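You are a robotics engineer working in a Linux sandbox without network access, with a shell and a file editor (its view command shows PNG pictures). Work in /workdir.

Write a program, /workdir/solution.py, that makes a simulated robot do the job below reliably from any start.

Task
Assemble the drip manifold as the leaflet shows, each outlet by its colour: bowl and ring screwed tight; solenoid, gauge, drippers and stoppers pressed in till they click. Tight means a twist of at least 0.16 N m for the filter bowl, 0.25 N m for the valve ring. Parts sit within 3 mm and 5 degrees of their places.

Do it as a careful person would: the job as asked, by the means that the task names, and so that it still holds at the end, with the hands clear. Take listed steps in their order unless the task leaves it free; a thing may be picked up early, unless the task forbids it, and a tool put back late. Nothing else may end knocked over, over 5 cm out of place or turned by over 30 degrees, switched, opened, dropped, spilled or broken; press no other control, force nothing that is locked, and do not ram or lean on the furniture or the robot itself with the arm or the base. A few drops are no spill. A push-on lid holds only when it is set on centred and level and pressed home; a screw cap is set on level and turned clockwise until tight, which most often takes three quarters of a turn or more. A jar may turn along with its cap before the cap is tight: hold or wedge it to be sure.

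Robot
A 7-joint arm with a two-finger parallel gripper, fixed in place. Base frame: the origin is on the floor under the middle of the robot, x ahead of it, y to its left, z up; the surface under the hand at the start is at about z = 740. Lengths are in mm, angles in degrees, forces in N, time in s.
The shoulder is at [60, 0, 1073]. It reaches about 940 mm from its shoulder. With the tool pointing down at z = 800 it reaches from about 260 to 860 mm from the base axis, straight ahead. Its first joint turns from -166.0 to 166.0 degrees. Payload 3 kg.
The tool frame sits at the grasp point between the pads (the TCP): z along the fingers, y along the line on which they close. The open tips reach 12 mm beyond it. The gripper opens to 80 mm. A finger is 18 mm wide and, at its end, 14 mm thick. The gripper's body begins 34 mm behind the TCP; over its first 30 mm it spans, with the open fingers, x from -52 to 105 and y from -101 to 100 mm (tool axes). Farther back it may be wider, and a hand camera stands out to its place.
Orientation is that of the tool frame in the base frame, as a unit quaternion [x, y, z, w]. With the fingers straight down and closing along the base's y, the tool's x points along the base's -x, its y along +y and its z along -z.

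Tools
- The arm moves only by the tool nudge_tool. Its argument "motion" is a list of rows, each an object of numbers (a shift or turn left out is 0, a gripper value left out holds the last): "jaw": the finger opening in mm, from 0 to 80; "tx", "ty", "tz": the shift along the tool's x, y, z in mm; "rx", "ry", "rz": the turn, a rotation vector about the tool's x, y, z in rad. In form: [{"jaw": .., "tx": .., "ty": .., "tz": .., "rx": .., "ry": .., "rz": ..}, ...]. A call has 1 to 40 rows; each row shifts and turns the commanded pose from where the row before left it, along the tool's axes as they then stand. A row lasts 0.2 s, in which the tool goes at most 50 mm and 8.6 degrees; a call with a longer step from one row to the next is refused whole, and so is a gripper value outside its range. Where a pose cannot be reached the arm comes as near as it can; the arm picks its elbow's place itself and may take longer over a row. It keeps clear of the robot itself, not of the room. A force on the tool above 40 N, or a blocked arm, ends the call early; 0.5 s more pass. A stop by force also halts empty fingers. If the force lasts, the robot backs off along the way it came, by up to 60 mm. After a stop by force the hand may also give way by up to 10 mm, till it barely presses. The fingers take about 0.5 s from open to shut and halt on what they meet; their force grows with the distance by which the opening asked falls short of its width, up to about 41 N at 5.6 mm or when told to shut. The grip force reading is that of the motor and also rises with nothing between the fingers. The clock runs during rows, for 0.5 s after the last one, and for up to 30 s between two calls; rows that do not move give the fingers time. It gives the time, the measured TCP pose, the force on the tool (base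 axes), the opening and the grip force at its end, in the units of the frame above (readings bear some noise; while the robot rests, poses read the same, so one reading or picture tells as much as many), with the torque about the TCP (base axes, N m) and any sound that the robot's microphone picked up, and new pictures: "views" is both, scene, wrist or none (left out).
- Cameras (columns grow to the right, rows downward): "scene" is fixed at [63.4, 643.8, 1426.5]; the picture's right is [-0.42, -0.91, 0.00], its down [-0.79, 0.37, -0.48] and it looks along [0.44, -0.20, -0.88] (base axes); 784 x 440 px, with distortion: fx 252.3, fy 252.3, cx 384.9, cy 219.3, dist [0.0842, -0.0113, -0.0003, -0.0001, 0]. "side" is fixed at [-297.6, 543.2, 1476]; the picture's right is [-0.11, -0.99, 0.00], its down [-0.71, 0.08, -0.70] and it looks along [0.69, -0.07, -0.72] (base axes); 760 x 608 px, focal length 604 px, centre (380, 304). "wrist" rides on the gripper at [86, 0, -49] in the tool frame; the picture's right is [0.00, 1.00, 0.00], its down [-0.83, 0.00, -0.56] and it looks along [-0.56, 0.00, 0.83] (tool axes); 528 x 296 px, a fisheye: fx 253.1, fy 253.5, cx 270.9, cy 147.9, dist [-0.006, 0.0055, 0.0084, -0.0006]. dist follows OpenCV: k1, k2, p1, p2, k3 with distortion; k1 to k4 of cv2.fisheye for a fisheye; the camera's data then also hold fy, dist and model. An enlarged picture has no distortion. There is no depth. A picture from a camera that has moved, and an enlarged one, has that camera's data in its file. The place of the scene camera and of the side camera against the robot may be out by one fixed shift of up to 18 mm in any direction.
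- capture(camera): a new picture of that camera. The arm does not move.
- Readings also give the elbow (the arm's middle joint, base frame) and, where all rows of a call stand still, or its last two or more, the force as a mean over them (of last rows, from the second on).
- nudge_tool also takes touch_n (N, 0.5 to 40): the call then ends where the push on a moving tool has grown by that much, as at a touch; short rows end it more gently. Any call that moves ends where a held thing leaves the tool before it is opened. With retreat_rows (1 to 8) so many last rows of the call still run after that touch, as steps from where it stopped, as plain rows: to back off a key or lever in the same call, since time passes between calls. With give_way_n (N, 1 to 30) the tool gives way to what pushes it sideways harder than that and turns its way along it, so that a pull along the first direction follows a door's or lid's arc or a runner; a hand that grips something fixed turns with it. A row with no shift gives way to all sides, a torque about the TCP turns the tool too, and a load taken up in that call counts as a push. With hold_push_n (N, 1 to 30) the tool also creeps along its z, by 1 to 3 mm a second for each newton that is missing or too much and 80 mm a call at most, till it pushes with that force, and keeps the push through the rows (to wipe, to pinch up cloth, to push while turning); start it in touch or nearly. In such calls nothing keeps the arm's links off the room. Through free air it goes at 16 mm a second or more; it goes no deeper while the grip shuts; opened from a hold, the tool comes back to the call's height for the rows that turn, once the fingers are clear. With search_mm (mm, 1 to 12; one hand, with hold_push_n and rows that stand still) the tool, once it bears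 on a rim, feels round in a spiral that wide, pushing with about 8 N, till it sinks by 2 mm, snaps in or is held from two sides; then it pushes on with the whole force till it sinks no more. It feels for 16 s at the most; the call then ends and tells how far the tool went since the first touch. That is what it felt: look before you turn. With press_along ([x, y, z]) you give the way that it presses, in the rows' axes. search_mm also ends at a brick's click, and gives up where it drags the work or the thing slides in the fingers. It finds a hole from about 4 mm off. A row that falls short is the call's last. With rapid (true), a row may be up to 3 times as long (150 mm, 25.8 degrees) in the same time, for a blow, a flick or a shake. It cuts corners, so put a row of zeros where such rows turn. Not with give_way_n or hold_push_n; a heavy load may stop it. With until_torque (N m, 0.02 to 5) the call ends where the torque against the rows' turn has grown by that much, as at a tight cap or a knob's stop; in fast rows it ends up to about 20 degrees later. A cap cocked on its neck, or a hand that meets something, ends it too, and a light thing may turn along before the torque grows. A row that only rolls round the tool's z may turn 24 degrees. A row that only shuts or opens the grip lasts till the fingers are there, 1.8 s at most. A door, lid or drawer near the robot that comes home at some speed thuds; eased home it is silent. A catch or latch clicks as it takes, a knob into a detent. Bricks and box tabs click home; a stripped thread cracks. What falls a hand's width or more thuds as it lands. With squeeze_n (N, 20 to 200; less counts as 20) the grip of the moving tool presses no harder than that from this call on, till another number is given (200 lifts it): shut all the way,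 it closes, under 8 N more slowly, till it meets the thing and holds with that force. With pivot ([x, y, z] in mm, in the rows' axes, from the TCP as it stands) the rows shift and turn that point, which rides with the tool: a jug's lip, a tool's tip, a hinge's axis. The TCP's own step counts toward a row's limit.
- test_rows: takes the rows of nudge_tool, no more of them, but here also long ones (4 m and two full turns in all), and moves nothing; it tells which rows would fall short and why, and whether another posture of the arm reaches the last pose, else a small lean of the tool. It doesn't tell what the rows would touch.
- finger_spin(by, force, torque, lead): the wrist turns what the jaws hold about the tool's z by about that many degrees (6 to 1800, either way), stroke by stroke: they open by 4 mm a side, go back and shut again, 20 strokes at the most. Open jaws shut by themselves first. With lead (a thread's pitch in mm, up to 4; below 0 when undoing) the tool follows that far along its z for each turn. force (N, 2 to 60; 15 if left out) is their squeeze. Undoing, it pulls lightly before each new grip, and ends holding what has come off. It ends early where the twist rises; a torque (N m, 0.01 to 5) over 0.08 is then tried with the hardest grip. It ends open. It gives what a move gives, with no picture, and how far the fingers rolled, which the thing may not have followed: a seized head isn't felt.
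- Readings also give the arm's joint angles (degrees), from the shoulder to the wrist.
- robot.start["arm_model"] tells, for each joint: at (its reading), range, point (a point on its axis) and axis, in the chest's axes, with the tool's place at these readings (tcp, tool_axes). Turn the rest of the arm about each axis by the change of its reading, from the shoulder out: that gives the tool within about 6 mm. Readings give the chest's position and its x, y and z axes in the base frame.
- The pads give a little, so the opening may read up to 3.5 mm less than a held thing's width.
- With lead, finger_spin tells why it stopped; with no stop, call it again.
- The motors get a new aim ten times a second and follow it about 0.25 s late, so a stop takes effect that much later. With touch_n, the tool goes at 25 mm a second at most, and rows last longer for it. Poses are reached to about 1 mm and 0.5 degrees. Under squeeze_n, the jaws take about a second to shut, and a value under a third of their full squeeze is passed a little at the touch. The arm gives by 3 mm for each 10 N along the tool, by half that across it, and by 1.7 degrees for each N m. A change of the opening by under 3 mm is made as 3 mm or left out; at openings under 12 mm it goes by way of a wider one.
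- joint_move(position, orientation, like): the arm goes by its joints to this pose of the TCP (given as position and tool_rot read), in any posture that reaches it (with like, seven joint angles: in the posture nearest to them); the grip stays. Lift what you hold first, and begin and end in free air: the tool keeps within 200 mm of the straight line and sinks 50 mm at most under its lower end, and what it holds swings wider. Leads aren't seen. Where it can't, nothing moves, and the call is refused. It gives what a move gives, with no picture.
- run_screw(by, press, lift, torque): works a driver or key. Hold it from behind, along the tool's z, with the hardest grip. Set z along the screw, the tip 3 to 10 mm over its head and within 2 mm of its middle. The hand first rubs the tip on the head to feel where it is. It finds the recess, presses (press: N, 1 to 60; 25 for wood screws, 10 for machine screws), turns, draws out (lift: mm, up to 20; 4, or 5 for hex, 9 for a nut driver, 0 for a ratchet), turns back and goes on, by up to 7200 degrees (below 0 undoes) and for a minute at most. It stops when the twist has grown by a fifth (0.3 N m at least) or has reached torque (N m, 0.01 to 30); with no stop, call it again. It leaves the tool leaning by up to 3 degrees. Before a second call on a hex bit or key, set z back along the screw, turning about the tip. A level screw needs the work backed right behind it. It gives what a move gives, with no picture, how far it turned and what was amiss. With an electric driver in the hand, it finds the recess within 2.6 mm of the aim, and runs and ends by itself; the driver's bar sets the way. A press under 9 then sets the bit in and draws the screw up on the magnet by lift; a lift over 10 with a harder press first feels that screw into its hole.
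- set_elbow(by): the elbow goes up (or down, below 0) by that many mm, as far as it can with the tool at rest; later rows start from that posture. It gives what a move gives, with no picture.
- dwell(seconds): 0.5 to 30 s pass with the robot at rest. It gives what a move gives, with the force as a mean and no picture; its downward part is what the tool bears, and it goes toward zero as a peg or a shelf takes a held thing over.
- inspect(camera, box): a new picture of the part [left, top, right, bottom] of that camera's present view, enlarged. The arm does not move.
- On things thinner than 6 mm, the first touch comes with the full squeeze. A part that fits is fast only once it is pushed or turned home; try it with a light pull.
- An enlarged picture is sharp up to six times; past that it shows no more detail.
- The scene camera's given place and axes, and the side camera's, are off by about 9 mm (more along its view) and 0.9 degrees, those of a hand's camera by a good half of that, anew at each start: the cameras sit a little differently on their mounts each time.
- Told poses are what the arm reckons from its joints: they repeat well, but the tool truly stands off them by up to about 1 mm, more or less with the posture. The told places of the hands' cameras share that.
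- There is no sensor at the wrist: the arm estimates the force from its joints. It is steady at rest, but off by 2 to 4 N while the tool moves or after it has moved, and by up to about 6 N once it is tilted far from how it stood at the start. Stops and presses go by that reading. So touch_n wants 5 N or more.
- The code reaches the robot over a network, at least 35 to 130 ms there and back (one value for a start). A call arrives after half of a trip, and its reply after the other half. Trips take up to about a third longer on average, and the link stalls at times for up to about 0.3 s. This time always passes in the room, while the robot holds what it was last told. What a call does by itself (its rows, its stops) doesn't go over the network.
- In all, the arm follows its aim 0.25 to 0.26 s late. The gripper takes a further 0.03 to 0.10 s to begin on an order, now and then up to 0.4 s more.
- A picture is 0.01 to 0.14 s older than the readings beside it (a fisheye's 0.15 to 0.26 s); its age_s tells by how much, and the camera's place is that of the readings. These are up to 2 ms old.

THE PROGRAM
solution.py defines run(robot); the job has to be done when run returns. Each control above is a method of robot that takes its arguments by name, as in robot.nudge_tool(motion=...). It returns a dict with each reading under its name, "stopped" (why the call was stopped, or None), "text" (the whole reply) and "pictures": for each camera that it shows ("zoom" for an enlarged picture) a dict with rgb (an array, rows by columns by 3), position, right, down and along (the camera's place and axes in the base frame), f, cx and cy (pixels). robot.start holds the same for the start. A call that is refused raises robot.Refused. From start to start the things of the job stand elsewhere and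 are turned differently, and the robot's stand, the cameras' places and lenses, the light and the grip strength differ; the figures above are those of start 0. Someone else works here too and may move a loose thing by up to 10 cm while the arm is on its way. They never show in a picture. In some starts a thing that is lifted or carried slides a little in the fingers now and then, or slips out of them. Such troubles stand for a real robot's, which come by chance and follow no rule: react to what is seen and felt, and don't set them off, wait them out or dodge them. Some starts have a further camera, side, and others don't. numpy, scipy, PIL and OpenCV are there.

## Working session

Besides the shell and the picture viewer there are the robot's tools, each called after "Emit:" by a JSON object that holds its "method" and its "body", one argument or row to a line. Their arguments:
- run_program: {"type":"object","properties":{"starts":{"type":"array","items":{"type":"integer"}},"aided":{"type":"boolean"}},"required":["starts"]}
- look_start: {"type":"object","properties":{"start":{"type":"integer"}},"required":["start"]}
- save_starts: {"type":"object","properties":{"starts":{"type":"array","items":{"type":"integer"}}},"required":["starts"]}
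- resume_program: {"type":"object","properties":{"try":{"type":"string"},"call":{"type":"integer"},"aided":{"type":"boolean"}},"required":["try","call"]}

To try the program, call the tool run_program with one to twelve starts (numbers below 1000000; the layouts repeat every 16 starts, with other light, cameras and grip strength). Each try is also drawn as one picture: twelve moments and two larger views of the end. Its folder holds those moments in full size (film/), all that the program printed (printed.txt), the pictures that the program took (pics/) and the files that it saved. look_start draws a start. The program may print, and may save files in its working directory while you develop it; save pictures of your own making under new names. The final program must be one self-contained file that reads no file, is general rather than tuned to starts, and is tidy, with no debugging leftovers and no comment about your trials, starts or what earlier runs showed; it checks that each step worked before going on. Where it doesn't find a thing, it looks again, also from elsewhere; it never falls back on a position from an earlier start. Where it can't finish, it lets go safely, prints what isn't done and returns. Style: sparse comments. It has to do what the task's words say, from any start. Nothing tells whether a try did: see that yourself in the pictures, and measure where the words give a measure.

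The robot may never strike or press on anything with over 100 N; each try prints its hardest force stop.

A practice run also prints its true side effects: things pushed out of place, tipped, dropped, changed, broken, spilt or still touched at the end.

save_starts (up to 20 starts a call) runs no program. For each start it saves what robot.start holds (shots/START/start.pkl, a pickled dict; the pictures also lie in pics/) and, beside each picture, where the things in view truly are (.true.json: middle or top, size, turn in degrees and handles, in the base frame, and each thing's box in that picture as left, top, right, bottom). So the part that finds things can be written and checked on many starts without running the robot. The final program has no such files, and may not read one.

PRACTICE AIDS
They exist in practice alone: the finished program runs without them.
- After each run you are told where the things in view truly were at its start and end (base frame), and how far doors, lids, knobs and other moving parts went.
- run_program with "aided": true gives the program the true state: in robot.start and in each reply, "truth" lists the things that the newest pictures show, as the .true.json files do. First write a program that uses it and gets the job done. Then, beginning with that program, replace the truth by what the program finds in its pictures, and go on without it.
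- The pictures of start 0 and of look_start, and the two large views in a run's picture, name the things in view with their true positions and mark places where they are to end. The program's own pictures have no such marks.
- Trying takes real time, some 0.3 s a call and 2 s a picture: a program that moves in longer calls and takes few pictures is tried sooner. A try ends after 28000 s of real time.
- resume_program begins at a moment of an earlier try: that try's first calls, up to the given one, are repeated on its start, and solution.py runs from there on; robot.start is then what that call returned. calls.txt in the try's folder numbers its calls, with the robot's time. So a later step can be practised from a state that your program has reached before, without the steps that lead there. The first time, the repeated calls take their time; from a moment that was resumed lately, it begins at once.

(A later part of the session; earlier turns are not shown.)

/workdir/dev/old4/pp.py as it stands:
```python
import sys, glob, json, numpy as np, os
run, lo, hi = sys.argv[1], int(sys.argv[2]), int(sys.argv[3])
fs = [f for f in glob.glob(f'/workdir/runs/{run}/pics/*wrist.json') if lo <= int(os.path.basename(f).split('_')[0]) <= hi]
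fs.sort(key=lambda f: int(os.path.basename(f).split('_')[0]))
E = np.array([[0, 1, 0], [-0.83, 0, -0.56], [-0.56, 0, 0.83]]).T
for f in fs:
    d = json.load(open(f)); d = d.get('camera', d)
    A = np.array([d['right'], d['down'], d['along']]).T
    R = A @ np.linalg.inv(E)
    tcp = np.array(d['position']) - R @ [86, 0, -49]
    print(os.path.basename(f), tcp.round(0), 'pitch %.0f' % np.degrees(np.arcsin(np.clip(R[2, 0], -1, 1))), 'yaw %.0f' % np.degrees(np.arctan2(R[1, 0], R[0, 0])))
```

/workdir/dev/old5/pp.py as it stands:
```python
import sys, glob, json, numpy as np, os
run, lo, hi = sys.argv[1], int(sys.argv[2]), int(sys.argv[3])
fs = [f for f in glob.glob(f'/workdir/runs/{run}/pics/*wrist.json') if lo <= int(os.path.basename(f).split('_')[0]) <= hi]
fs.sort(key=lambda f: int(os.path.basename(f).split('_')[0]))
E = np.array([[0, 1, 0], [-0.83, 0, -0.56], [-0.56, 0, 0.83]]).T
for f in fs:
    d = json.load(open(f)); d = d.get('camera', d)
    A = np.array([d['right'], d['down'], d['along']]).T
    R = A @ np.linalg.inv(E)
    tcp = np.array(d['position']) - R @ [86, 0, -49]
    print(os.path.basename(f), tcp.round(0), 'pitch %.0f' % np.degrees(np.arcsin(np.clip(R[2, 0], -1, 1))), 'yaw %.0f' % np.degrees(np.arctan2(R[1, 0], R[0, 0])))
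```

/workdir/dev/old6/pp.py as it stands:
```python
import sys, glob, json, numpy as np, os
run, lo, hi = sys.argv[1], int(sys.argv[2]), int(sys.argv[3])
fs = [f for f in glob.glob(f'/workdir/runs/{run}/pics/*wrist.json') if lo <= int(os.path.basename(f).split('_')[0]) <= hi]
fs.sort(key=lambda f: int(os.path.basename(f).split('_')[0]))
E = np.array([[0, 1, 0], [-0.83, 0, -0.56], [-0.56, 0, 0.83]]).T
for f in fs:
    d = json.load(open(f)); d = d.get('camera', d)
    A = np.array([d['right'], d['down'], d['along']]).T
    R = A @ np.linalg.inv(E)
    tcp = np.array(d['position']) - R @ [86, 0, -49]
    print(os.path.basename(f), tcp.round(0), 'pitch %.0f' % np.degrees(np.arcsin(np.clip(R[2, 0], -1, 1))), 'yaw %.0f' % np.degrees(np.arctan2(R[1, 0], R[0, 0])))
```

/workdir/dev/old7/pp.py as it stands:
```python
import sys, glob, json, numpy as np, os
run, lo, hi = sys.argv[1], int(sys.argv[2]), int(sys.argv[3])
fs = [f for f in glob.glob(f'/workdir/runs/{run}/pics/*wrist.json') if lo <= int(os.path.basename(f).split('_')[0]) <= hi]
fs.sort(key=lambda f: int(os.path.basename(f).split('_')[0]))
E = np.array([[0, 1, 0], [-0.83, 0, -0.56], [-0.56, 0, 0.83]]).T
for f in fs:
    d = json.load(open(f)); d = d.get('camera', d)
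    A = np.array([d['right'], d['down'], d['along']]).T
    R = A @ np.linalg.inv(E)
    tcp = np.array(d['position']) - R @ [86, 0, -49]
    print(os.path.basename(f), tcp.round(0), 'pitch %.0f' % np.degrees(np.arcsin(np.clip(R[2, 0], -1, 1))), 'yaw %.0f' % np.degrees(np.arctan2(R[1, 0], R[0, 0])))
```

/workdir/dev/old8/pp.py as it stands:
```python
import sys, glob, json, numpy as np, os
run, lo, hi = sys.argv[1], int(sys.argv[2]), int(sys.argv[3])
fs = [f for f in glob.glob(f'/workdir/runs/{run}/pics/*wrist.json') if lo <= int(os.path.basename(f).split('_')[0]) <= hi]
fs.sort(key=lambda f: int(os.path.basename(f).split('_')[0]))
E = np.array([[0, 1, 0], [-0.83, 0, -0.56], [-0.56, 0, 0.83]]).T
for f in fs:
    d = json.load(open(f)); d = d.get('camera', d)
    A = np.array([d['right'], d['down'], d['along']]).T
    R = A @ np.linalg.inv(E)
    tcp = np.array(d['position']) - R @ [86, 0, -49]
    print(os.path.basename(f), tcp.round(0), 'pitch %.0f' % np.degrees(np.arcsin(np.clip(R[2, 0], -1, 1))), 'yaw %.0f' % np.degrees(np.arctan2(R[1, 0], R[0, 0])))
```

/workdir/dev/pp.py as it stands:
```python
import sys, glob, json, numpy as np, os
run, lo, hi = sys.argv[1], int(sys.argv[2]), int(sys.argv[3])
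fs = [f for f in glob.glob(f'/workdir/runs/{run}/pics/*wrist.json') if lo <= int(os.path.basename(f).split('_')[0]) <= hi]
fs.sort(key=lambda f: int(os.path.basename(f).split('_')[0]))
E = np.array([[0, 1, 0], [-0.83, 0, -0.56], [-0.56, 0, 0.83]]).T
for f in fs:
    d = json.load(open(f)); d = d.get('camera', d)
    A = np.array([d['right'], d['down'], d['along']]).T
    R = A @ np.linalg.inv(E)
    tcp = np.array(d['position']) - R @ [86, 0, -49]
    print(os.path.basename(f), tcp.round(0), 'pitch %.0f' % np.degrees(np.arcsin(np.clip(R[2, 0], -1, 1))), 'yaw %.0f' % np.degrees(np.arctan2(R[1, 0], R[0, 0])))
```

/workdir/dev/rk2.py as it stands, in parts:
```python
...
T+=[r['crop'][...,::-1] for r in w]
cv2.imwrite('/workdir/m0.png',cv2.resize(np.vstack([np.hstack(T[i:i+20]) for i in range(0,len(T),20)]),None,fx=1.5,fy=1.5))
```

Emit:
{"method": "run_program", "body": {
  "starts": [289,295,296,297,298,299,300,301,302,303,304,305]
}}

```text
start 289: the program ran to its end; ended at 1310 s after 1113 calls; force stops 0; side effects: none; picture: runs/040_start289/film.png
truly, at the start (base frame, mm): filter screen middle [510.0, 570.0, 775.0], turned 118.0 degrees; valve diaphragm middle [414.0, 275.0, 749.0], turned -152.0 degrees; diaphragm spring middle [444.0, 188.0, 749.0], turned -28.0 degrees; valve bonnet middle [752.0, 446.0, 756.0], turned 70.0 degrees; filter bowl middle [614.0, 377.0, 763.0], turned 10.0 degrees; valve ring middle [410.0, 390.0, 749.0], turned -33.0 degrees; valve solenoid middle [352.0, -87.0, 753.0], turned -45.0 degrees; pressure gauge middle [330.0, -181.0, 758.0], turned 122.0 degrees; red dripper middle [546.0, -370.0, 750.0], turned -105.0 degrees; blue dripper middle [376.0, -285.0, 750.0], turned -115.0 degrees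; black outlet stopper middle [450.0, -52.0, 752.0], turned -175.0 degrees; green dripper middle [662.0, 84.0, 750.0], turned 166.0 degrees; green dripper middle [372.0, 143.0, 750.0], turned 29.0 degrees; red dripper middle [496.0, -430.0, 750.0], turned -139.0 degrees; blue dripper middle [739.0, -175.0, 750.0], turned -94.0 degrees; black outlet stopper middle [349.0, -21.0, 752.0], turned 57.0 degrees
truly, at the end (base frame, mm): filter screen middle [549.0, 249.0, 805.0], turned 94.0 degrees; valve diaphragm middle [549.0, 171.0, 810.0], turned -147.0 degrees; diaphragm spring middle [548.0, 171.0, 814.0], turned -1.0 degrees; valve bonnet middle [549.0, 172.0, 824.0], turned 170.0 degrees; filter bowl middle [549.0, 250.0, 826.0], turned -143.0 degrees; valve ring middle [549.0, 172.0, 807.0], turned -91.0 degrees; valve solenoid middle [549.0, 172.0, 855.0], turned -19.0 degrees; pressure gauge middle [549.0, 106.0, 808.0], turned -78.0 degrees; red dripper middle [528.0, 50.0, 813.0], turned -112.0 degrees; blue dripper middle [528.0, 10.0, 813.0], turned -66.0 degrees; black outlet stopper middle [570.0, -70.0, 807.0], turned 136.0 degrees; green dripper middle [570.0, 50.0, 813.0], turned -61.0 degrees; green dripper middle [528.0, -70.0, 813.0], turned -69.0 degrees; red dripper middle [570.0, 10.0, 813.0], turned -38.0 degrees; blue dripper middle [570.0, -30.0, 813.0], turned -16.0 degrees; black outlet stopper middle [528.0, -30.0, 807.0], turned 82.0 degrees

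start 295: the program ran to its end; ended at 1154 s after 972 calls; force stops 0; side effects: none; picture: runs/040_start295/film.png
truly, at the start (base frame, mm): filter screen middle [-2.0, 761.0, 775.0], turned 115.0 degrees; valve diaphragm middle [272.0, 698.0, 749.0], turned -130.0 degrees; diaphragm spring middle [364.0, 277.0, 749.0], turned -102.0 degrees; valve bonnet middle [225.0, 792.0, 756.0], turned -86.0 degrees; filter bowl middle [219.0, 429.0, 763.0], turned 100.0 degrees; valve ring middle [102.0, 512.0, 749.0], turned 112.0 degrees; valve solenoid middle [699.0, 82.0, 753.0], turned 17.0 degrees; pressure gauge middle [420.0, 162.0, 758.0], turned 159.0 degrees; red dripper middle [444.0, 101.0, 750.0], turned -40.0 degrees; blue dripper middle [573.0, 483.0, 750.0], turned -41.0 degrees; black outlet stopper middle [607.0, -23.0, 752.0], turned 41.0 degrees; green dripper middle [315.0, 361.0, 750.0], turned 147.0 degrees; green dripper middle [308.0, 260.0, 750.0], turned 19.0 degrees; red dripper middle [490.0, 59.0, 750.0], turned -8.0 degrees; blue dripper middle [670.0, 169.0, 750.0], turned -6.0 degrees; black outlet stopper middle [422.0, 260.0, 752.0], turned -14.0 degrees
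truly, at the end (base frame, mm): filter screen middle [284.0, 564.0, 805.0], turned 91.0 degrees; valve diaphragm middle [340.0, 508.0, 810.0], turned -109.0 degrees; diaphragm spring middle [341.0, 508.0, 814.0], turned -66.0 degrees; valve bonnet middle [341.0, 509.0, 824.0], turned -76.0 degrees; filter bowl middle [285.0, 564.0, 826.0], turned 156.0 degrees; valve ring middle [340.0, 509.0, 807.0], turned 73.0 degrees; valve solenoid middle [341.0, 509.0, 855.0], turned -5.0 degrees; pressure gauge middle [387.0, 462.0, 808.0], turned 4.0 degrees; red dripper middle [470.0, 410.0, 813.0], turned -4.0 degrees; blue dripper middle [440.0, 380.0, 813.0], turned -71.0 degrees; black outlet stopper middle [468.0, 352.0, 807.0], turned 111.0 degrees; green dripper middle [497.0, 323.0, 813.0], turned -1.0 degrees; green dripper middle [441.0, 438.0, 813.0], turned -3.0 degrees; red dripper middle [412.0, 408.0, 813.0], turned -77.0 degrees; blue dripper middle [498.0, 381.0, 813.0], turned -18.0 degrees; black outlet stopper middle [526.0, 353.0, 807.0], turned -9.0 degrees

start 296: the program ran to its end; ended at 1381 s after 1191 calls; force stops 0; side effects: none; picture: runs/040_start296/film.png
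truly, at the start (base frame, mm): filter screen middle [290.0, 837.0, 775.0], turned -172.0 degrees; valve diaphragm middle [146.0, 526.0, 749.0], turned 96.0 degrees; diaphragm spring middle [148.0, 614.0, 749.0], turned -108.0 degrees; valve bonnet middle [242.0, 613.0, 756.0], turned 38.0 degrees; filter bowl middle [452.0, 742.0, 763.0], turned -163.0 degrees; valve ring middle [285.0, 398.0, 749.0], turned 33.0 degrees; valve solenoid middle [738.0, 417.0, 753.0], turned -92.0 degrees; pressure gauge middle [585.0, 564.0, 758.0], turned -19.0 degrees; red dripper middle [534.0, 323.0, 750.0], turned -151.0 degrees; blue dripper middle [407.0, 429.0, 750.0], turned -154.0 degrees; black outlet stopper middle [861.0, 191.0, 752.0], turned -120.0 degrees; green dripper middle [427.0, 223.0, 750.0], turned 22.0 degrees; green dripper middle [797.0, 49.0, 750.0], turned -170.0 degrees; red dripper middle [803.0, 142.0, 750.0], turned -120.0 degrees; blue dripper middle [643.0, 472.0, 750.0], turned -175.0 degrees; black outlet stopper middle [440.0, 364.0, 752.0], turned 117.0 degrees
truly, at the end (base frame, mm): filter screen middle [391.0, 603.0, 805.0], turned 112.0 degrees; valve diaphragm middle [445.0, 546.0, 810.0], turned 68.0 degrees; diaphragm spring middle [446.0, 546.0, 814.0], turned -132.0 degrees; valve bonnet middle [445.0, 547.0, 824.0], turned 34.0 degrees; filter bowl middle [391.0, 602.0, 826.0], turned 144.0 degrees; valve ring middle [445.0, 547.0, 807.0], turned 68.0 degrees; valve solenoid middle [445.0, 547.0, 855.0], turned 52.0 degrees; pressure gauge middle [492.0, 500.0, 808.0], turned 126.0 degrees; red dripper middle [516.0, 445.0, 813.0], turned -63.0 degrees; blue dripper middle [602.0, 418.0, 813.0], turned -47.0 degrees; black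 outlet stopper middle [630.0, 389.0, 807.0], turned -140.0 degrees; green dripper middle [546.0, 475.0, 813.0], turned -25.0 degrees; green dripper middle [600.0, 360.0, 813.0], turned -25.0 degrees; red dripper middle [574.0, 446.0, 813.0], turned -12.0 degrees; blue dripper middle [544.0, 417.0, 813.0], turned 71.0 degrees; black outlet stopper middle [572.0, 388.0, 807.0], turned 152.0 degrees

start 297: the program ran to its end; ended at 1209 s after 1047 calls; force stops 0; side effects: none; picture: runs/040_start297/film.png
truly, at the start (base frame, mm): filter screen middle [309.0, 673.0, 775.0], turned 52.0 degrees; valve diaphragm middle [139.0, 756.0, 749.0], turned -38.0 degrees; diaphragm spring middle [-42.0, 797.0, 749.0], turned 36.0 degrees; valve bonnet middle [143.0, 471.0, 756.0], turned -107.0 degrees; filter bowl middle [42.0, 635.0, 763.0], turned -150.0 degrees; valve ring middle [103.0, 564.0, 749.0], turned 38.0 degrees; valve solenoid middle [631.0, 227.0, 753.0], turned -25.0 degrees; pressure gauge middle [570.0, 415.0, 758.0], turned 130.0 degrees; red dripper middle [424.0, 568.0, 750.0], turned -25.0 degrees; blue dripper middle [425.0, 165.0, 750.0], turned -94.0 degrees; black outlet stopper middle [706.0, 120.0, 752.0], turned 55.0 degrees; green dripper middle [478.0, 80.0, 750.0], turned -70.0 degrees; green dripper middle [407.0, 257.0, 750.0], turned -124.0 degrees; red dripper middle [542.0, 80.0, 750.0], turned -169.0 degrees; blue dripper middle [293.0, 335.0, 750.0], turned 164.0 degrees; black outlet stopper middle [260.0, 376.0, 752.0], turned 20.0 degrees
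truly, at the end (base frame, mm): filter screen middle [247.0, 600.0, 805.0], turned 75.0 degrees; valve diaphragm middle [302.0, 545.0, 810.0], turned -64.0 degrees; diaphragm spring middle [302.0, 545.0, 814.0], turned 66.0 degrees; valve bonnet middle [301.0, 546.0, 824.0], turned -153.0 degrees; filter bowl middle [247.0, 601.0, 826.0], turned -156.0 degrees; valve ring middle [302.0, 546.0, 807.0], turned -9.0 degrees; valve solenoid middle [301.0, 546.0, 855.0], turned 4.0 degrees; pressure gauge middle [349.0, 499.0, 808.0], turned 79.0 degrees; red dripper middle [373.0, 445.0, 813.0], turned -31.0 degrees; blue dripper middle [402.0, 416.0, 813.0], turned -86.0 degrees; black outlet stopper middle [488.0, 389.0, 807.0], turned 94.0 degrees; green dripper middle [403.0, 474.0, 813.0], turned 6.0 degrees; green dripper middle [458.0, 360.0, 813.0], turned -38.0 degrees; red dripper middle [431.0, 446.0, 813.0], turned 6.0 degrees; blue dripper middle [460.0, 418.0, 813.0], turned 5.0 degrees; black outlet stopper middle [430.0, 388.0, 807.0], turned 16.0 degrees

start 298: the program ran to its end; ended at 1205 s after 1031 calls; force stops 0; side effects: none; picture: runs/040_start298/film.png
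truly, at the start (base frame, mm): filter screen middle [101.0, 702.0, 775.0], turned -137.0 degrees; valve diaphragm middle [224.0, 703.0, 749.0], turned 83.0 degrees; diaphragm spring middle [190.0, 773.0, 749.0], turned 70.0 degrees; valve bonnet middle [126.0, 456.0, 756.0], turned 58.0 degrees; filter bowl middle [-3.0, 680.0, 763.0], turned 86.0 degrees; valve ring middle [-70.0, 616.0, 749.0], turned -72.0 degrees; valve solenoid middle [656.0, 193.0, 753.0], turned -128.0 degrees; pressure gauge middle [610.0, 108.0, 758.0], turned -33.0 degrees; red dripper middle [170.0, 306.0, 750.0], turned -43.0 degrees; blue dripper middle [610.0, 364.0, 750.0], turned 58.0 degrees; black outlet stopper middle [584.0, 192.0, 752.0], turned -62.0 degrees; green dripper middle [540.0, 225.0, 750.0], turned 95.0 degrees; green dripper middle [227.0, 280.0, 750.0], turned -172.0 degrees; red dripper middle [373.0, 125.0, 750.0], turned -68.0 degrees; blue dripper middle [282.0, 234.0, 750.0], turned -127.0 degrees; black outlet stopper middle [253.0, 377.0, 752.0], turned -116.0 degrees
truly, at the end (base frame, mm): filter screen middle [179.0, 602.0, 805.0], turned -118.0 degrees; valve diaphragm middle [233.0, 546.0, 810.0], turned 97.0 degrees; diaphragm spring middle [233.0, 546.0, 814.0], turned 106.0 degrees; valve bonnet middle [233.0, 547.0, 824.0], turned 67.0 degrees; filter bowl middle [178.0, 602.0, 826.0], turned 136.0 degrees; valve ring middle [233.0, 546.0, 807.0], turned -104.0 degrees; valve solenoid middle [233.0, 547.0, 855.0], turned 14.0 degrees; pressure gauge middle [279.0, 499.0, 808.0], turned -174.0 degrees; red dripper middle [362.0, 446.0, 813.0], turned -11.0 degrees; blue dripper middle [390.0, 417.0, 813.0], turned -23.0 degrees; black outlet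 stopper middle [360.0, 388.0, 807.0], turned -66.0 degrees; green dripper middle [388.0, 359.0, 813.0], turned -23.0 degrees; green dripper middle [333.0, 474.0, 813.0], turned -7.0 degrees; red dripper middle [304.0, 445.0, 813.0], turned -54.0 degrees; blue dripper middle [332.0, 416.0, 813.0], turned 171.0 degrees; black outlet stopper middle [418.0, 389.0, 807.0], turned -151.0 degrees

start 299: the program ran to its end; ended at 1146 s after 1023 calls; force stops 0; side effects: none; picture: runs/040_start299/film.png
truly, at the start (base frame, mm): filter screen middle [567.0, 475.0, 775.0], turned 34.0 degrees; valve diaphragm middle [678.0, 232.0, 749.0], turned 130.0 degrees; diaphragm spring middle [477.0, 243.0, 749.0], turned 172.0 degrees; valve bonnet middle [401.0, 129.0, 756.0], turned -73.0 degrees; filter bowl middle [566.0, 279.0, 763.0], turned -33.0 degrees; valve ring middle [419.0, 400.0, 749.0], turned 162.0 degrees; valve solenoid middle [461.0, -15.0, 753.0], turned -92.0 degrees; pressure gauge middle [713.0, -412.0, 758.0], turned -155.0 degrees; red dripper middle [539.0, -531.0, 750.0], turned -94.0 degrees; blue dripper middle [369.0, -323.0, 750.0], turned 104.0 degrees; black outlet stopper middle [546.0, -260.0, 752.0], turned 66.0 degrees; green dripper middle [345.0, -172.0, 750.0], turned -136.0 degrees; green dripper middle [442.0, -239.0, 750.0], turned 93.0 degrees; red dripper middle [407.0, -68.0, 750.0], turned -145.0 degrees; blue dripper middle [350.0, -249.0, 750.0], turned -135.0 degrees; black outlet stopper middle [340.0, -112.0, 752.0], turned -97.0 degrees
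truly, at the end (base frame, mm): filter screen middle [558.0, 151.0, 805.0], turned 21.0 degrees; valve diaphragm middle [557.0, 73.0, 810.0], turned 145.0 degrees; diaphragm spring middle [558.0, 73.0, 814.0], turned 165.0 degrees; valve bonnet middle [557.0, 73.0, 824.0], turned -26.0 degrees; filter bowl middle [558.0, 151.0, 826.0], turned -18.0 degrees; valve ring middle [557.0, 73.0, 807.0], turned 134.0 degrees; valve solenoid middle [557.0, 73.0, 855.0], turned 113.0 degrees; pressure gauge middle [555.0, 7.0, 808.0], turned 49.0 degrees; red dripper middle [574.0, -90.0, 813.0], turned -63.0 degrees; blue dripper middle [573.0, -130.0, 813.0], turned -50.0 degrees; black outlet stopper middle [572.0, -170.0, 807.0], turned 70.0 degrees; green dripper middle [575.0, -50.0, 813.0], turned -51.0 degrees; green dripper middle [530.0, -169.0, 813.0], turned -93.0 degrees; red dripper middle [533.0, -49.0, 813.0], turned -122.0 degrees; blue dripper middle [532.0, -89.0, 813.0], turned -100.0 degrees; black outlet stopper middle [531.0, -129.0, 807.0], turned -60.0 degrees

start 300: the program ran to its end; ended at 1206 s after 1076 calls; force stops 0; side effects: none; picture: runs/040_start300/film.png
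truly, at the start (base frame, mm): filter screen middle [638.0, 262.0, 775.0], turned -40.0 degrees; valve diaphragm middle [441.0, 114.0, 749.0], turned 20.0 degrees; diaphragm spring middle [511.0, 479.0, 749.0], turned 144.0 degrees; valve bonnet middle [476.0, 334.0, 756.0], turned 26.0 degrees; filter bowl middle [767.0, 30.0, 763.0], turned -125.0 degrees; valve ring middle [515.0, 68.0, 749.0], turned 178.0 degrees; valve solenoid middle [714.0, -299.0, 753.0], turned -178.0 degrees; pressure gauge middle [490.0, -458.0, 758.0], turned -14.0 degrees; red dripper middle [576.0, -459.0, 750.0], turned -111.0 degrees; blue dripper middle [769.0, -118.0, 750.0], turned 9.0 degrees; black outlet stopper middle [421.0, -371.0, 752.0], turned 177.0 degrees; green dripper middle [443.0, -228.0, 750.0], turned 48.0 degrees; green dripper middle [426.0, -59.0, 750.0], turned 111.0 degrees; red dripper middle [651.0, -324.0, 750.0], turned -148.0 degrees; blue dripper middle [463.0, -293.0, 750.0], turned -126.0 degrees; black outlet stopper middle [657.0, -409.0, 752.0], turned 33.0 degrees
truly, at the end (base frame, mm): filter screen middle [649.0, 148.0, 805.0], turned -65.0 degrees; valve diaphragm middle [650.0, 69.0, 810.0], turned 23.0 degrees; diaphragm spring middle [650.0, 69.0, 814.0], turned 68.0 degrees; valve bonnet middle [650.0, 70.0, 824.0], turned -34.0 degrees; filter bowl middle [650.0, 148.0, 826.0], turned -79.0 degrees; valve ring middle [650.0, 70.0, 807.0], turned -142.0 degrees; valve solenoid middle [650.0, 70.0, 855.0], turned 5.0 degrees; pressure gauge middle [650.0, 4.0, 808.0], turned -109.0 degrees; red dripper middle [629.0, -52.0, 813.0], turned -99.0 degrees; blue dripper middle [629.0, -92.0, 813.0], turned -119.0 degrees; black outlet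 stopper middle [629.0, -132.0, 807.0], turned -110.0 degrees; green dripper middle [671.0, -52.0, 813.0], turned -48.0 degrees; green dripper middle [629.0, -172.0, 813.0], turned 111.0 degrees; red dripper middle [671.0, -92.0, 813.0], turned -64.0 degrees; blue dripper middle [671.0, -132.0, 813.0], turned -91.0 degrees; black outlet stopper middle [671.0, -172.0, 807.0], turned 74.0 degrees

start 301: the program ran to its end; ended at 1174 s after 1055 calls; force stops 0; side effects: none; picture: runs/040_start301/film.png
truly, at the start (base frame, mm): filter screen middle [230.0, 649.0, 775.0], turned 64.0 degrees; valve diaphragm middle [376.0, 640.0, 749.0], turned 146.0 degrees; diaphragm spring middle [134.0, 568.0, 749.0], turned -56.0 degrees; valve bonnet middle [143.0, 496.0, 756.0], turned 134.0 degrees; filter bowl middle [204.0, 453.0, 763.0], turned 103.0 degrees; valve ring middle [68.0, 635.0, 749.0], turned -47.0 degrees; valve solenoid middle [345.0, 368.0, 753.0], turned -103.0 degrees; pressure gauge middle [638.0, 43.0, 758.0], turned 180.0 degrees; red dripper middle [525.0, 493.0, 750.0], turned -49.0 degrees; blue dripper middle [374.0, 301.0, 750.0], turned -101.0 degrees; black outlet stopper middle [440.0, 165.0, 752.0], turned 81.0 degrees; green dripper middle [551.0, 21.0, 750.0], turned 44.0 degrees; green dripper middle [287.0, 250.0, 750.0], turned 103.0 degrees; red dripper middle [595.0, 501.0, 750.0], turned 131.0 degrees; blue dripper middle [730.0, 340.0, 750.0], turned 66.0 degrees; black outlet stopper middle [279.0, 311.0, 752.0], turned -127.0 degrees
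truly, at the end (base frame, mm): filter screen middle [282.0, 564.0, 805.0], turned 35.0 degrees; valve diaphragm middle [337.0, 509.0, 810.0], turned 135.0 degrees; diaphragm spring middle [337.0, 509.0, 814.0], turned -88.0 degrees; valve bonnet middle [337.0, 509.0, 824.0], turned 90.0 degrees; filter bowl middle [282.0, 564.0, 826.0], turned 129.0 degrees; valve ring middle [337.0, 510.0, 807.0], turned -176.0 degrees; valve solenoid middle [337.0, 509.0, 855.0], turned 5.0 degrees; pressure gauge middle [384.0, 463.0, 808.0], turned 40.0 degrees; red dripper middle [409.0, 409.0, 813.0], turned -55.0 degrees; blue dripper middle [437.0, 380.0, 813.0], turned -63.0 degrees; black outlet stopper middle [466.0, 352.0, 807.0], turned 130.0 degrees; green dripper middle [438.0, 438.0, 813.0], turned -3.0 degrees; green dripper middle [494.0, 324.0, 813.0], turned -35.0 degrees; red dripper middle [467.0, 410.0, 813.0], turned 6.0 degrees; blue dripper middle [495.0, 382.0, 813.0], turned -17.0 degrees; black outlet stopper middle [523.0, 354.0, 807.0], turned 166.0 degrees

start 302: the program ran to its end; ended at 1219 s after 1049 calls; force stops 0; side effects: none; picture: runs/040_start302/film.png
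truly, at the start (base frame, mm): filter screen middle [103.0, 763.0, 775.0], turned 113.0 degrees; valve diaphragm middle [-153.0, 646.0, 749.0], turned -154.0 degrees; diaphragm spring middle [164.0, 628.0, 749.0], turned 92.0 degrees; valve bonnet middle [26.0, 548.0, 756.0], turned -126.0 degrees; filter bowl middle [142.0, 344.0, 763.0], turned -161.0 degrees; valve ring middle [63.0, 421.0, 749.0], turned 102.0 degrees; valve solenoid middle [629.0, 159.0, 753.0], turned -159.0 degrees; pressure gauge middle [605.0, 395.0, 758.0], turned 140.0 degrees; red dripper middle [530.0, 436.0, 750.0], turned -115.0 degrees; blue dripper middle [650.0, 52.0, 750.0], turned 62.0 degrees; black outlet stopper middle [732.0, 158.0, 752.0], turned -23.0 degrees; green dripper middle [391.0, 240.0, 750.0], turned -73.0 degrees; green dripper middle [297.0, 247.0, 750.0], turned 180.0 degrees; red dripper middle [347.0, 130.0, 750.0], turned 156.0 degrees; blue dripper middle [760.0, 235.0, 750.0], turned 10.0 degrees; black outlet stopper middle [234.0, 395.0, 752.0], turned 20.0 degrees
truly, at the end (base frame, mm): filter screen middle [248.0, 530.0, 805.0], turned 122.0 degrees; valve diaphragm middle [303.0, 476.0, 810.0], turned 116.0 degrees; diaphragm spring middle [303.0, 476.0, 814.0], turned 57.0 degrees; valve bonnet middle [302.0, 476.0, 824.0], turned 178.0 degrees; filter bowl middle [247.0, 531.0, 826.0], turned 164.0 degrees; valve ring middle [302.0, 475.0, 807.0], turned 105.0 degrees; valve solenoid middle [302.0, 476.0, 855.0], turned 92.0 degrees; pressure gauge middle [349.0, 429.0, 808.0], turned 74.0 degrees; red dripper middle [373.0, 374.0, 813.0], turned -76.0 degrees; blue dripper middle [460.0, 347.0, 813.0], turned -4.0 degrees; black outlet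 stopper middle [488.0, 319.0, 807.0], turned 2.0 degrees; green dripper middle [458.0, 289.0, 813.0], turned -23.0 degrees; green dripper middle [403.0, 404.0, 813.0], turned -7.0 degrees; red dripper middle [431.0, 375.0, 813.0], turned -17.0 degrees; blue dripper middle [402.0, 346.0, 813.0], turned -63.0 degrees; black outlet stopper middle [430.0, 318.0, 807.0], turned -32.0 degrees

start 303: the program ran to its end; ended at 1254 s after 1047 calls; force stops 0; side effects: none; picture: runs/040_start303/film.png
truly, at the start (base frame, mm): filter screen middle [413.0, 656.0, 775.0], turned -156.0 degrees; valve diaphragm middle [362.0, 778.0, 749.0], turned 136.0 degrees; diaphragm spring middle [326.0, 347.0, 749.0], turned 114.0 degrees; valve bonnet middle [278.0, 783.0, 756.0], turned -130.0 degrees; filter bowl middle [244.0, 622.0, 763.0], turned -19.0 degrees; valve ring middle [271.0, 428.0, 749.0], turned 175.0 degrees; valve solenoid middle [411.0, 261.0, 753.0], turned 97.0 degrees; pressure gauge middle [680.0, 2.0, 758.0], turned -145.0 degrees; red dripper middle [503.0, 108.0, 750.0], turned 171.0 degrees; blue dripper middle [621.0, 559.0, 750.0], turned 166.0 degrees; black outlet stopper middle [728.0, 35.0, 752.0], turned -11.0 degrees; green dripper middle [776.0, 439.0, 750.0], turned 132.0 degrees; green dripper middle [667.0, 386.0, 750.0], turned 60.0 degrees; red dripper middle [444.0, 335.0, 750.0], turned -43.0 degrees; blue dripper middle [567.0, 51.0, 750.0], turned -108.0 degrees; black outlet stopper middle [468.0, 196.0, 752.0], turned -163.0 degrees
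truly, at the end (base frame, mm): filter screen middle [353.0, 569.0, 805.0], turned -157.0 degrees; valve diaphragm middle [408.0, 514.0, 810.0], turned 100.0 degrees; diaphragm spring middle [407.0, 513.0, 814.0], turned 115.0 degrees; valve bonnet middle [407.0, 514.0, 824.0], turned -158.0 degrees; filter bowl middle [353.0, 569.0, 826.0], turned 56.0 degrees; valve ring middle [408.0, 513.0, 807.0], turned -150.0 degrees; valve solenoid middle [407.0, 514.0, 855.0], turned -3.0 degrees; pressure gauge middle [454.0, 466.0, 808.0], turned 135.0 degrees; red dripper middle [537.0, 413.0, 813.0], turned -23.0 degrees; blue dripper middle [507.0, 383.0, 813.0], turned -85.0 degrees; black outlet stopper middle [593.0, 356.0, 807.0], turned 45.0 degrees; green dripper middle [563.0, 327.0, 813.0], turned -46.0 degrees; green dripper middle [509.0, 441.0, 813.0], turned -16.0 degrees; red dripper middle [479.0, 412.0, 813.0], turned -53.0 degrees; blue dripper middle [565.0, 385.0, 813.0], turned -14.0 degrees; black outlet stopper middle [535.0, 355.0, 807.0], turned -124.0 degrees

start 304: the program ran to its end; ended at 1335 s after 1221 calls; force stops 0; side effects: none; picture: runs/040_start304/film.png
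truly, at the start (base frame, mm): filter screen middle [369.0, 741.0, 775.0], turned -96.0 degrees; valve diaphragm middle [258.0, 789.0, 749.0], turned 127.0 degrees; diaphragm spring middle [324.0, 711.0, 749.0], turned 100.0 degrees; valve bonnet middle [132.0, 687.0, 756.0], turned 115.0 degrees; filter bowl middle [16.0, 615.0, 763.0], turned -159.0 degrees; valve ring middle [100.0, 559.0, 749.0], turned -71.0 degrees; valve solenoid middle [747.0, 291.0, 753.0], turned -137.0 degrees; pressure gauge middle [688.0, 175.0, 758.0], turned -149.0 degrees; red dripper middle [319.0, 293.0, 750.0], turned -149.0 degrees; blue dripper middle [716.0, 469.0, 750.0], turned -167.0 degrees; black outlet stopper middle [679.0, 91.0, 750.0], turned -105.0 degrees; green dripper middle [497.0, 502.0, 750.0], turned -129.0 degrees; green dripper middle [546.0, 297.0, 750.0], turned -108.0 degrees; red dripper middle [543.0, 552.0, 750.0], turned 100.0 degrees; blue dripper middle [749.0, 397.0, 750.0], turned 85.0 degrees; black outlet stopper middle [575.0, 462.0, 752.0], turned -165.0 degrees
truly, at the end (base frame, mm): filter screen middle [248.0, 599.0, 805.0], turned -85.0 degrees; valve diaphragm middle [304.0, 544.0, 810.0], turned 137.0 degrees; diaphragm spring middle [304.0, 544.0, 814.0], turned 66.0 degrees; valve bonnet middle [304.0, 544.0, 824.0], turned 75.0 degrees; filter bowl middle [248.0, 599.0, 826.0], turned -164.0 degrees; valve ring middle [303.0, 544.0, 807.0], turned -43.0 degrees; valve solenoid middle [304.0, 544.0, 855.0], turned 126.0 degrees; pressure gauge middle [350.0, 497.0, 808.0], turned 86.0 degrees; red dripper middle [433.0, 445.0, 813.0], turned -5.0 degrees; blue dripper middle [403.0, 415.0, 813.0], turned -77.0 degrees; black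 outlet stopper middle [432.0, 387.0, 807.0], turned -80.0 degrees; green dripper middle [404.0, 473.0, 813.0], turned -15.0 degrees; green dripper middle [460.0, 358.0, 813.0], turned -69.0 degrees; red dripper middle [375.0, 443.0, 813.0], turned -88.0 degrees; blue dripper middle [461.0, 416.0, 813.0], turned -1.0 degrees; black outlet stopper middle [490.0, 388.0, 807.0], turned 175.0 degrees

start 305: the program ran to its end; ended at 1200 s after 1052 calls; force stops 0; side effects: none; picture: runs/040_start305/film.png
truly, at the start (base frame, mm): filter screen middle [510.0, 570.0, 775.0], turned 118.0 degrees; valve diaphragm middle [414.0, 275.0, 749.0], turned -152.0 degrees; diaphragm spring middle [444.0, 188.0, 749.0], turned -28.0 degrees; valve bonnet middle [752.0, 446.0, 756.0], turned 70.0 degrees; filter bowl middle [614.0, 377.0, 763.0], turned 10.0 degrees; valve ring middle [410.0, 390.0, 749.0], turned -33.0 degrees; valve solenoid middle [352.0, -87.0, 753.0], turned -45.0 degrees; pressure gauge middle [330.0, -181.0, 758.0], turned 122.0 degrees; red dripper middle [546.0, -370.0, 750.0], turned -105.0 degrees; blue dripper middle [376.0, -285.0, 750.0], turned -115.0 degrees; black outlet stopper middle [450.0, -52.0, 752.0], turned -175.0 degrees; green dripper middle [662.0, 84.0, 750.0], turned 166.0 degrees; green dripper middle [372.0, 143.0, 750.0], turned 29.0 degrees; red dripper middle [496.0, -430.0, 750.0], turned -139.0 degrees; blue dripper middle [739.0, -175.0, 750.0], turned -94.0 degrees; black outlet stopper middle [349.0, -21.0, 752.0], turned 57.0 degrees
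truly, at the end (base frame, mm): filter screen middle [552.0, 250.0, 805.0], turned 103.0 degrees; valve diaphragm middle [551.0, 173.0, 810.0], turned -147.0 degrees; diaphragm spring middle [551.0, 172.0, 814.0], turned -3.0 degrees; valve bonnet middle [551.0, 173.0, 824.0], turned 149.0 degrees; filter bowl middle [552.0, 251.0, 826.0], turned 64.0 degrees; valve ring middle [551.0, 173.0, 807.0], turned -83.0 degrees; valve solenoid middle [551.0, 173.0, 855.0], turned -12.0 degrees; pressure gauge middle [551.0, 107.0, 808.0], turned -78.0 degrees; red dripper middle [570.0, 10.0, 813.0], turned -50.0 degrees; blue dripper middle [529.0, 11.0, 813.0], turned -134.0 degrees; black outlet stopper middle [570.0, -70.0, 807.0], turned -156.0 degrees; green dripper middle [528.0, -69.0, 813.0], turned -70.0 degrees; green dripper middle [571.0, 50.0, 813.0], turned -85.0 degrees; red dripper middle [529.0, 51.0, 813.0], turned -100.0 degrees; blue dripper middle [570.0, -30.0, 813.0], turned -41.0 degrees; black outlet stopper middle [528.0, -29.0, 807.0], turned 126.0 degrees
```

```bash
cd /workdir/dev; export OMP_NUM_THREADS=1 OPENBLAS_NUM_THREADS=1; for s in 289 $(seq 295 305); do echo "== $s printed: [$(cat ../runs/040_start$s/printed.txt)]"; python pp.py 040_start$s 100 9999 | awk '{gsub(/[\[\]]/," "); if ($4+0>900) print}' | head -8; done
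python - <<'EOF'
import cv2,numpy as np,glob,os
T=[]
for s in [289]+list(range(295,306)):
    r=f'/workdir/runs/040_start{s}'
    zs=sorted(glob.glob(r+'/pics/*zoom.png'),key=lambda f:int(os.path.basename(f).split('_')[0]))
    plan=cv2.resize(cv2.imread(zs[0]),(210,210),interpolation=cv2.INTER_AREA)
    last=sorted(glob.glob(r+'/film/*.png'))[-1]; im=cv2.imread(last)
    h,w=im.shape[:2]; im=cv2.resize(im,(int(w*210/h),210),interpolation=cv2.INTER_AREA)[:,:374]
    t=np.hstack([plan,im]); cv2.putText(t,str(s),(3,14),0,.5,(0,0,255),2); T.append(t)
cv2.imwrite('/workdir/m0.png',np.vstack([np.hstack(T[i:i+2]) for i in range(0,12,2)]))
EOF
```

```text
== 289 printed: []
167_wrist.json  624. 335. 954.  pitch 30 yaw 150
172_wrist.json  584. 373. 954.  pitch 30 yaw -60
== 295 printed: []
== 296 printed: []
== 297 printed: []
== 298 printed: []
703_wrist.json  350. 336. 955.  pitch 30 yaw -105
708_wrist.json  317. 317. 954.  pitch 30 yaw -15
== 299 printed: []
525_wrist.json  483. 297. 955.  pitch 30 yaw 179
529_wrist.json  443. 322. 954.  pitch 30 yaw -61
== 300 printed: []
1082_wrist.json  451. -74. 954.  pitch 30 yaw 150
1086_wrist.json  414. -84. 955.  pitch 30 yaw 60
== 301 printed: []
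== 302 printed: []
== 303 printed: []
== 304 printed: []
519_wrist.json  415. 265. 955.  pitch 30 yaw -165
523_wrist.json  397. 230. 954.  pitch 30 yaw 105
546_wrist.json  432. 306. 954.  pitch 30 yaw -165
551_wrist.json  414. 271. 954.  pitch 30 yaw 105
762_wrist.json  545. 541. 956.  pitch 20 yaw -75
768_wrist.json  516. 558. 954.  pitch 30 yaw -15
== 305 printed: []
```

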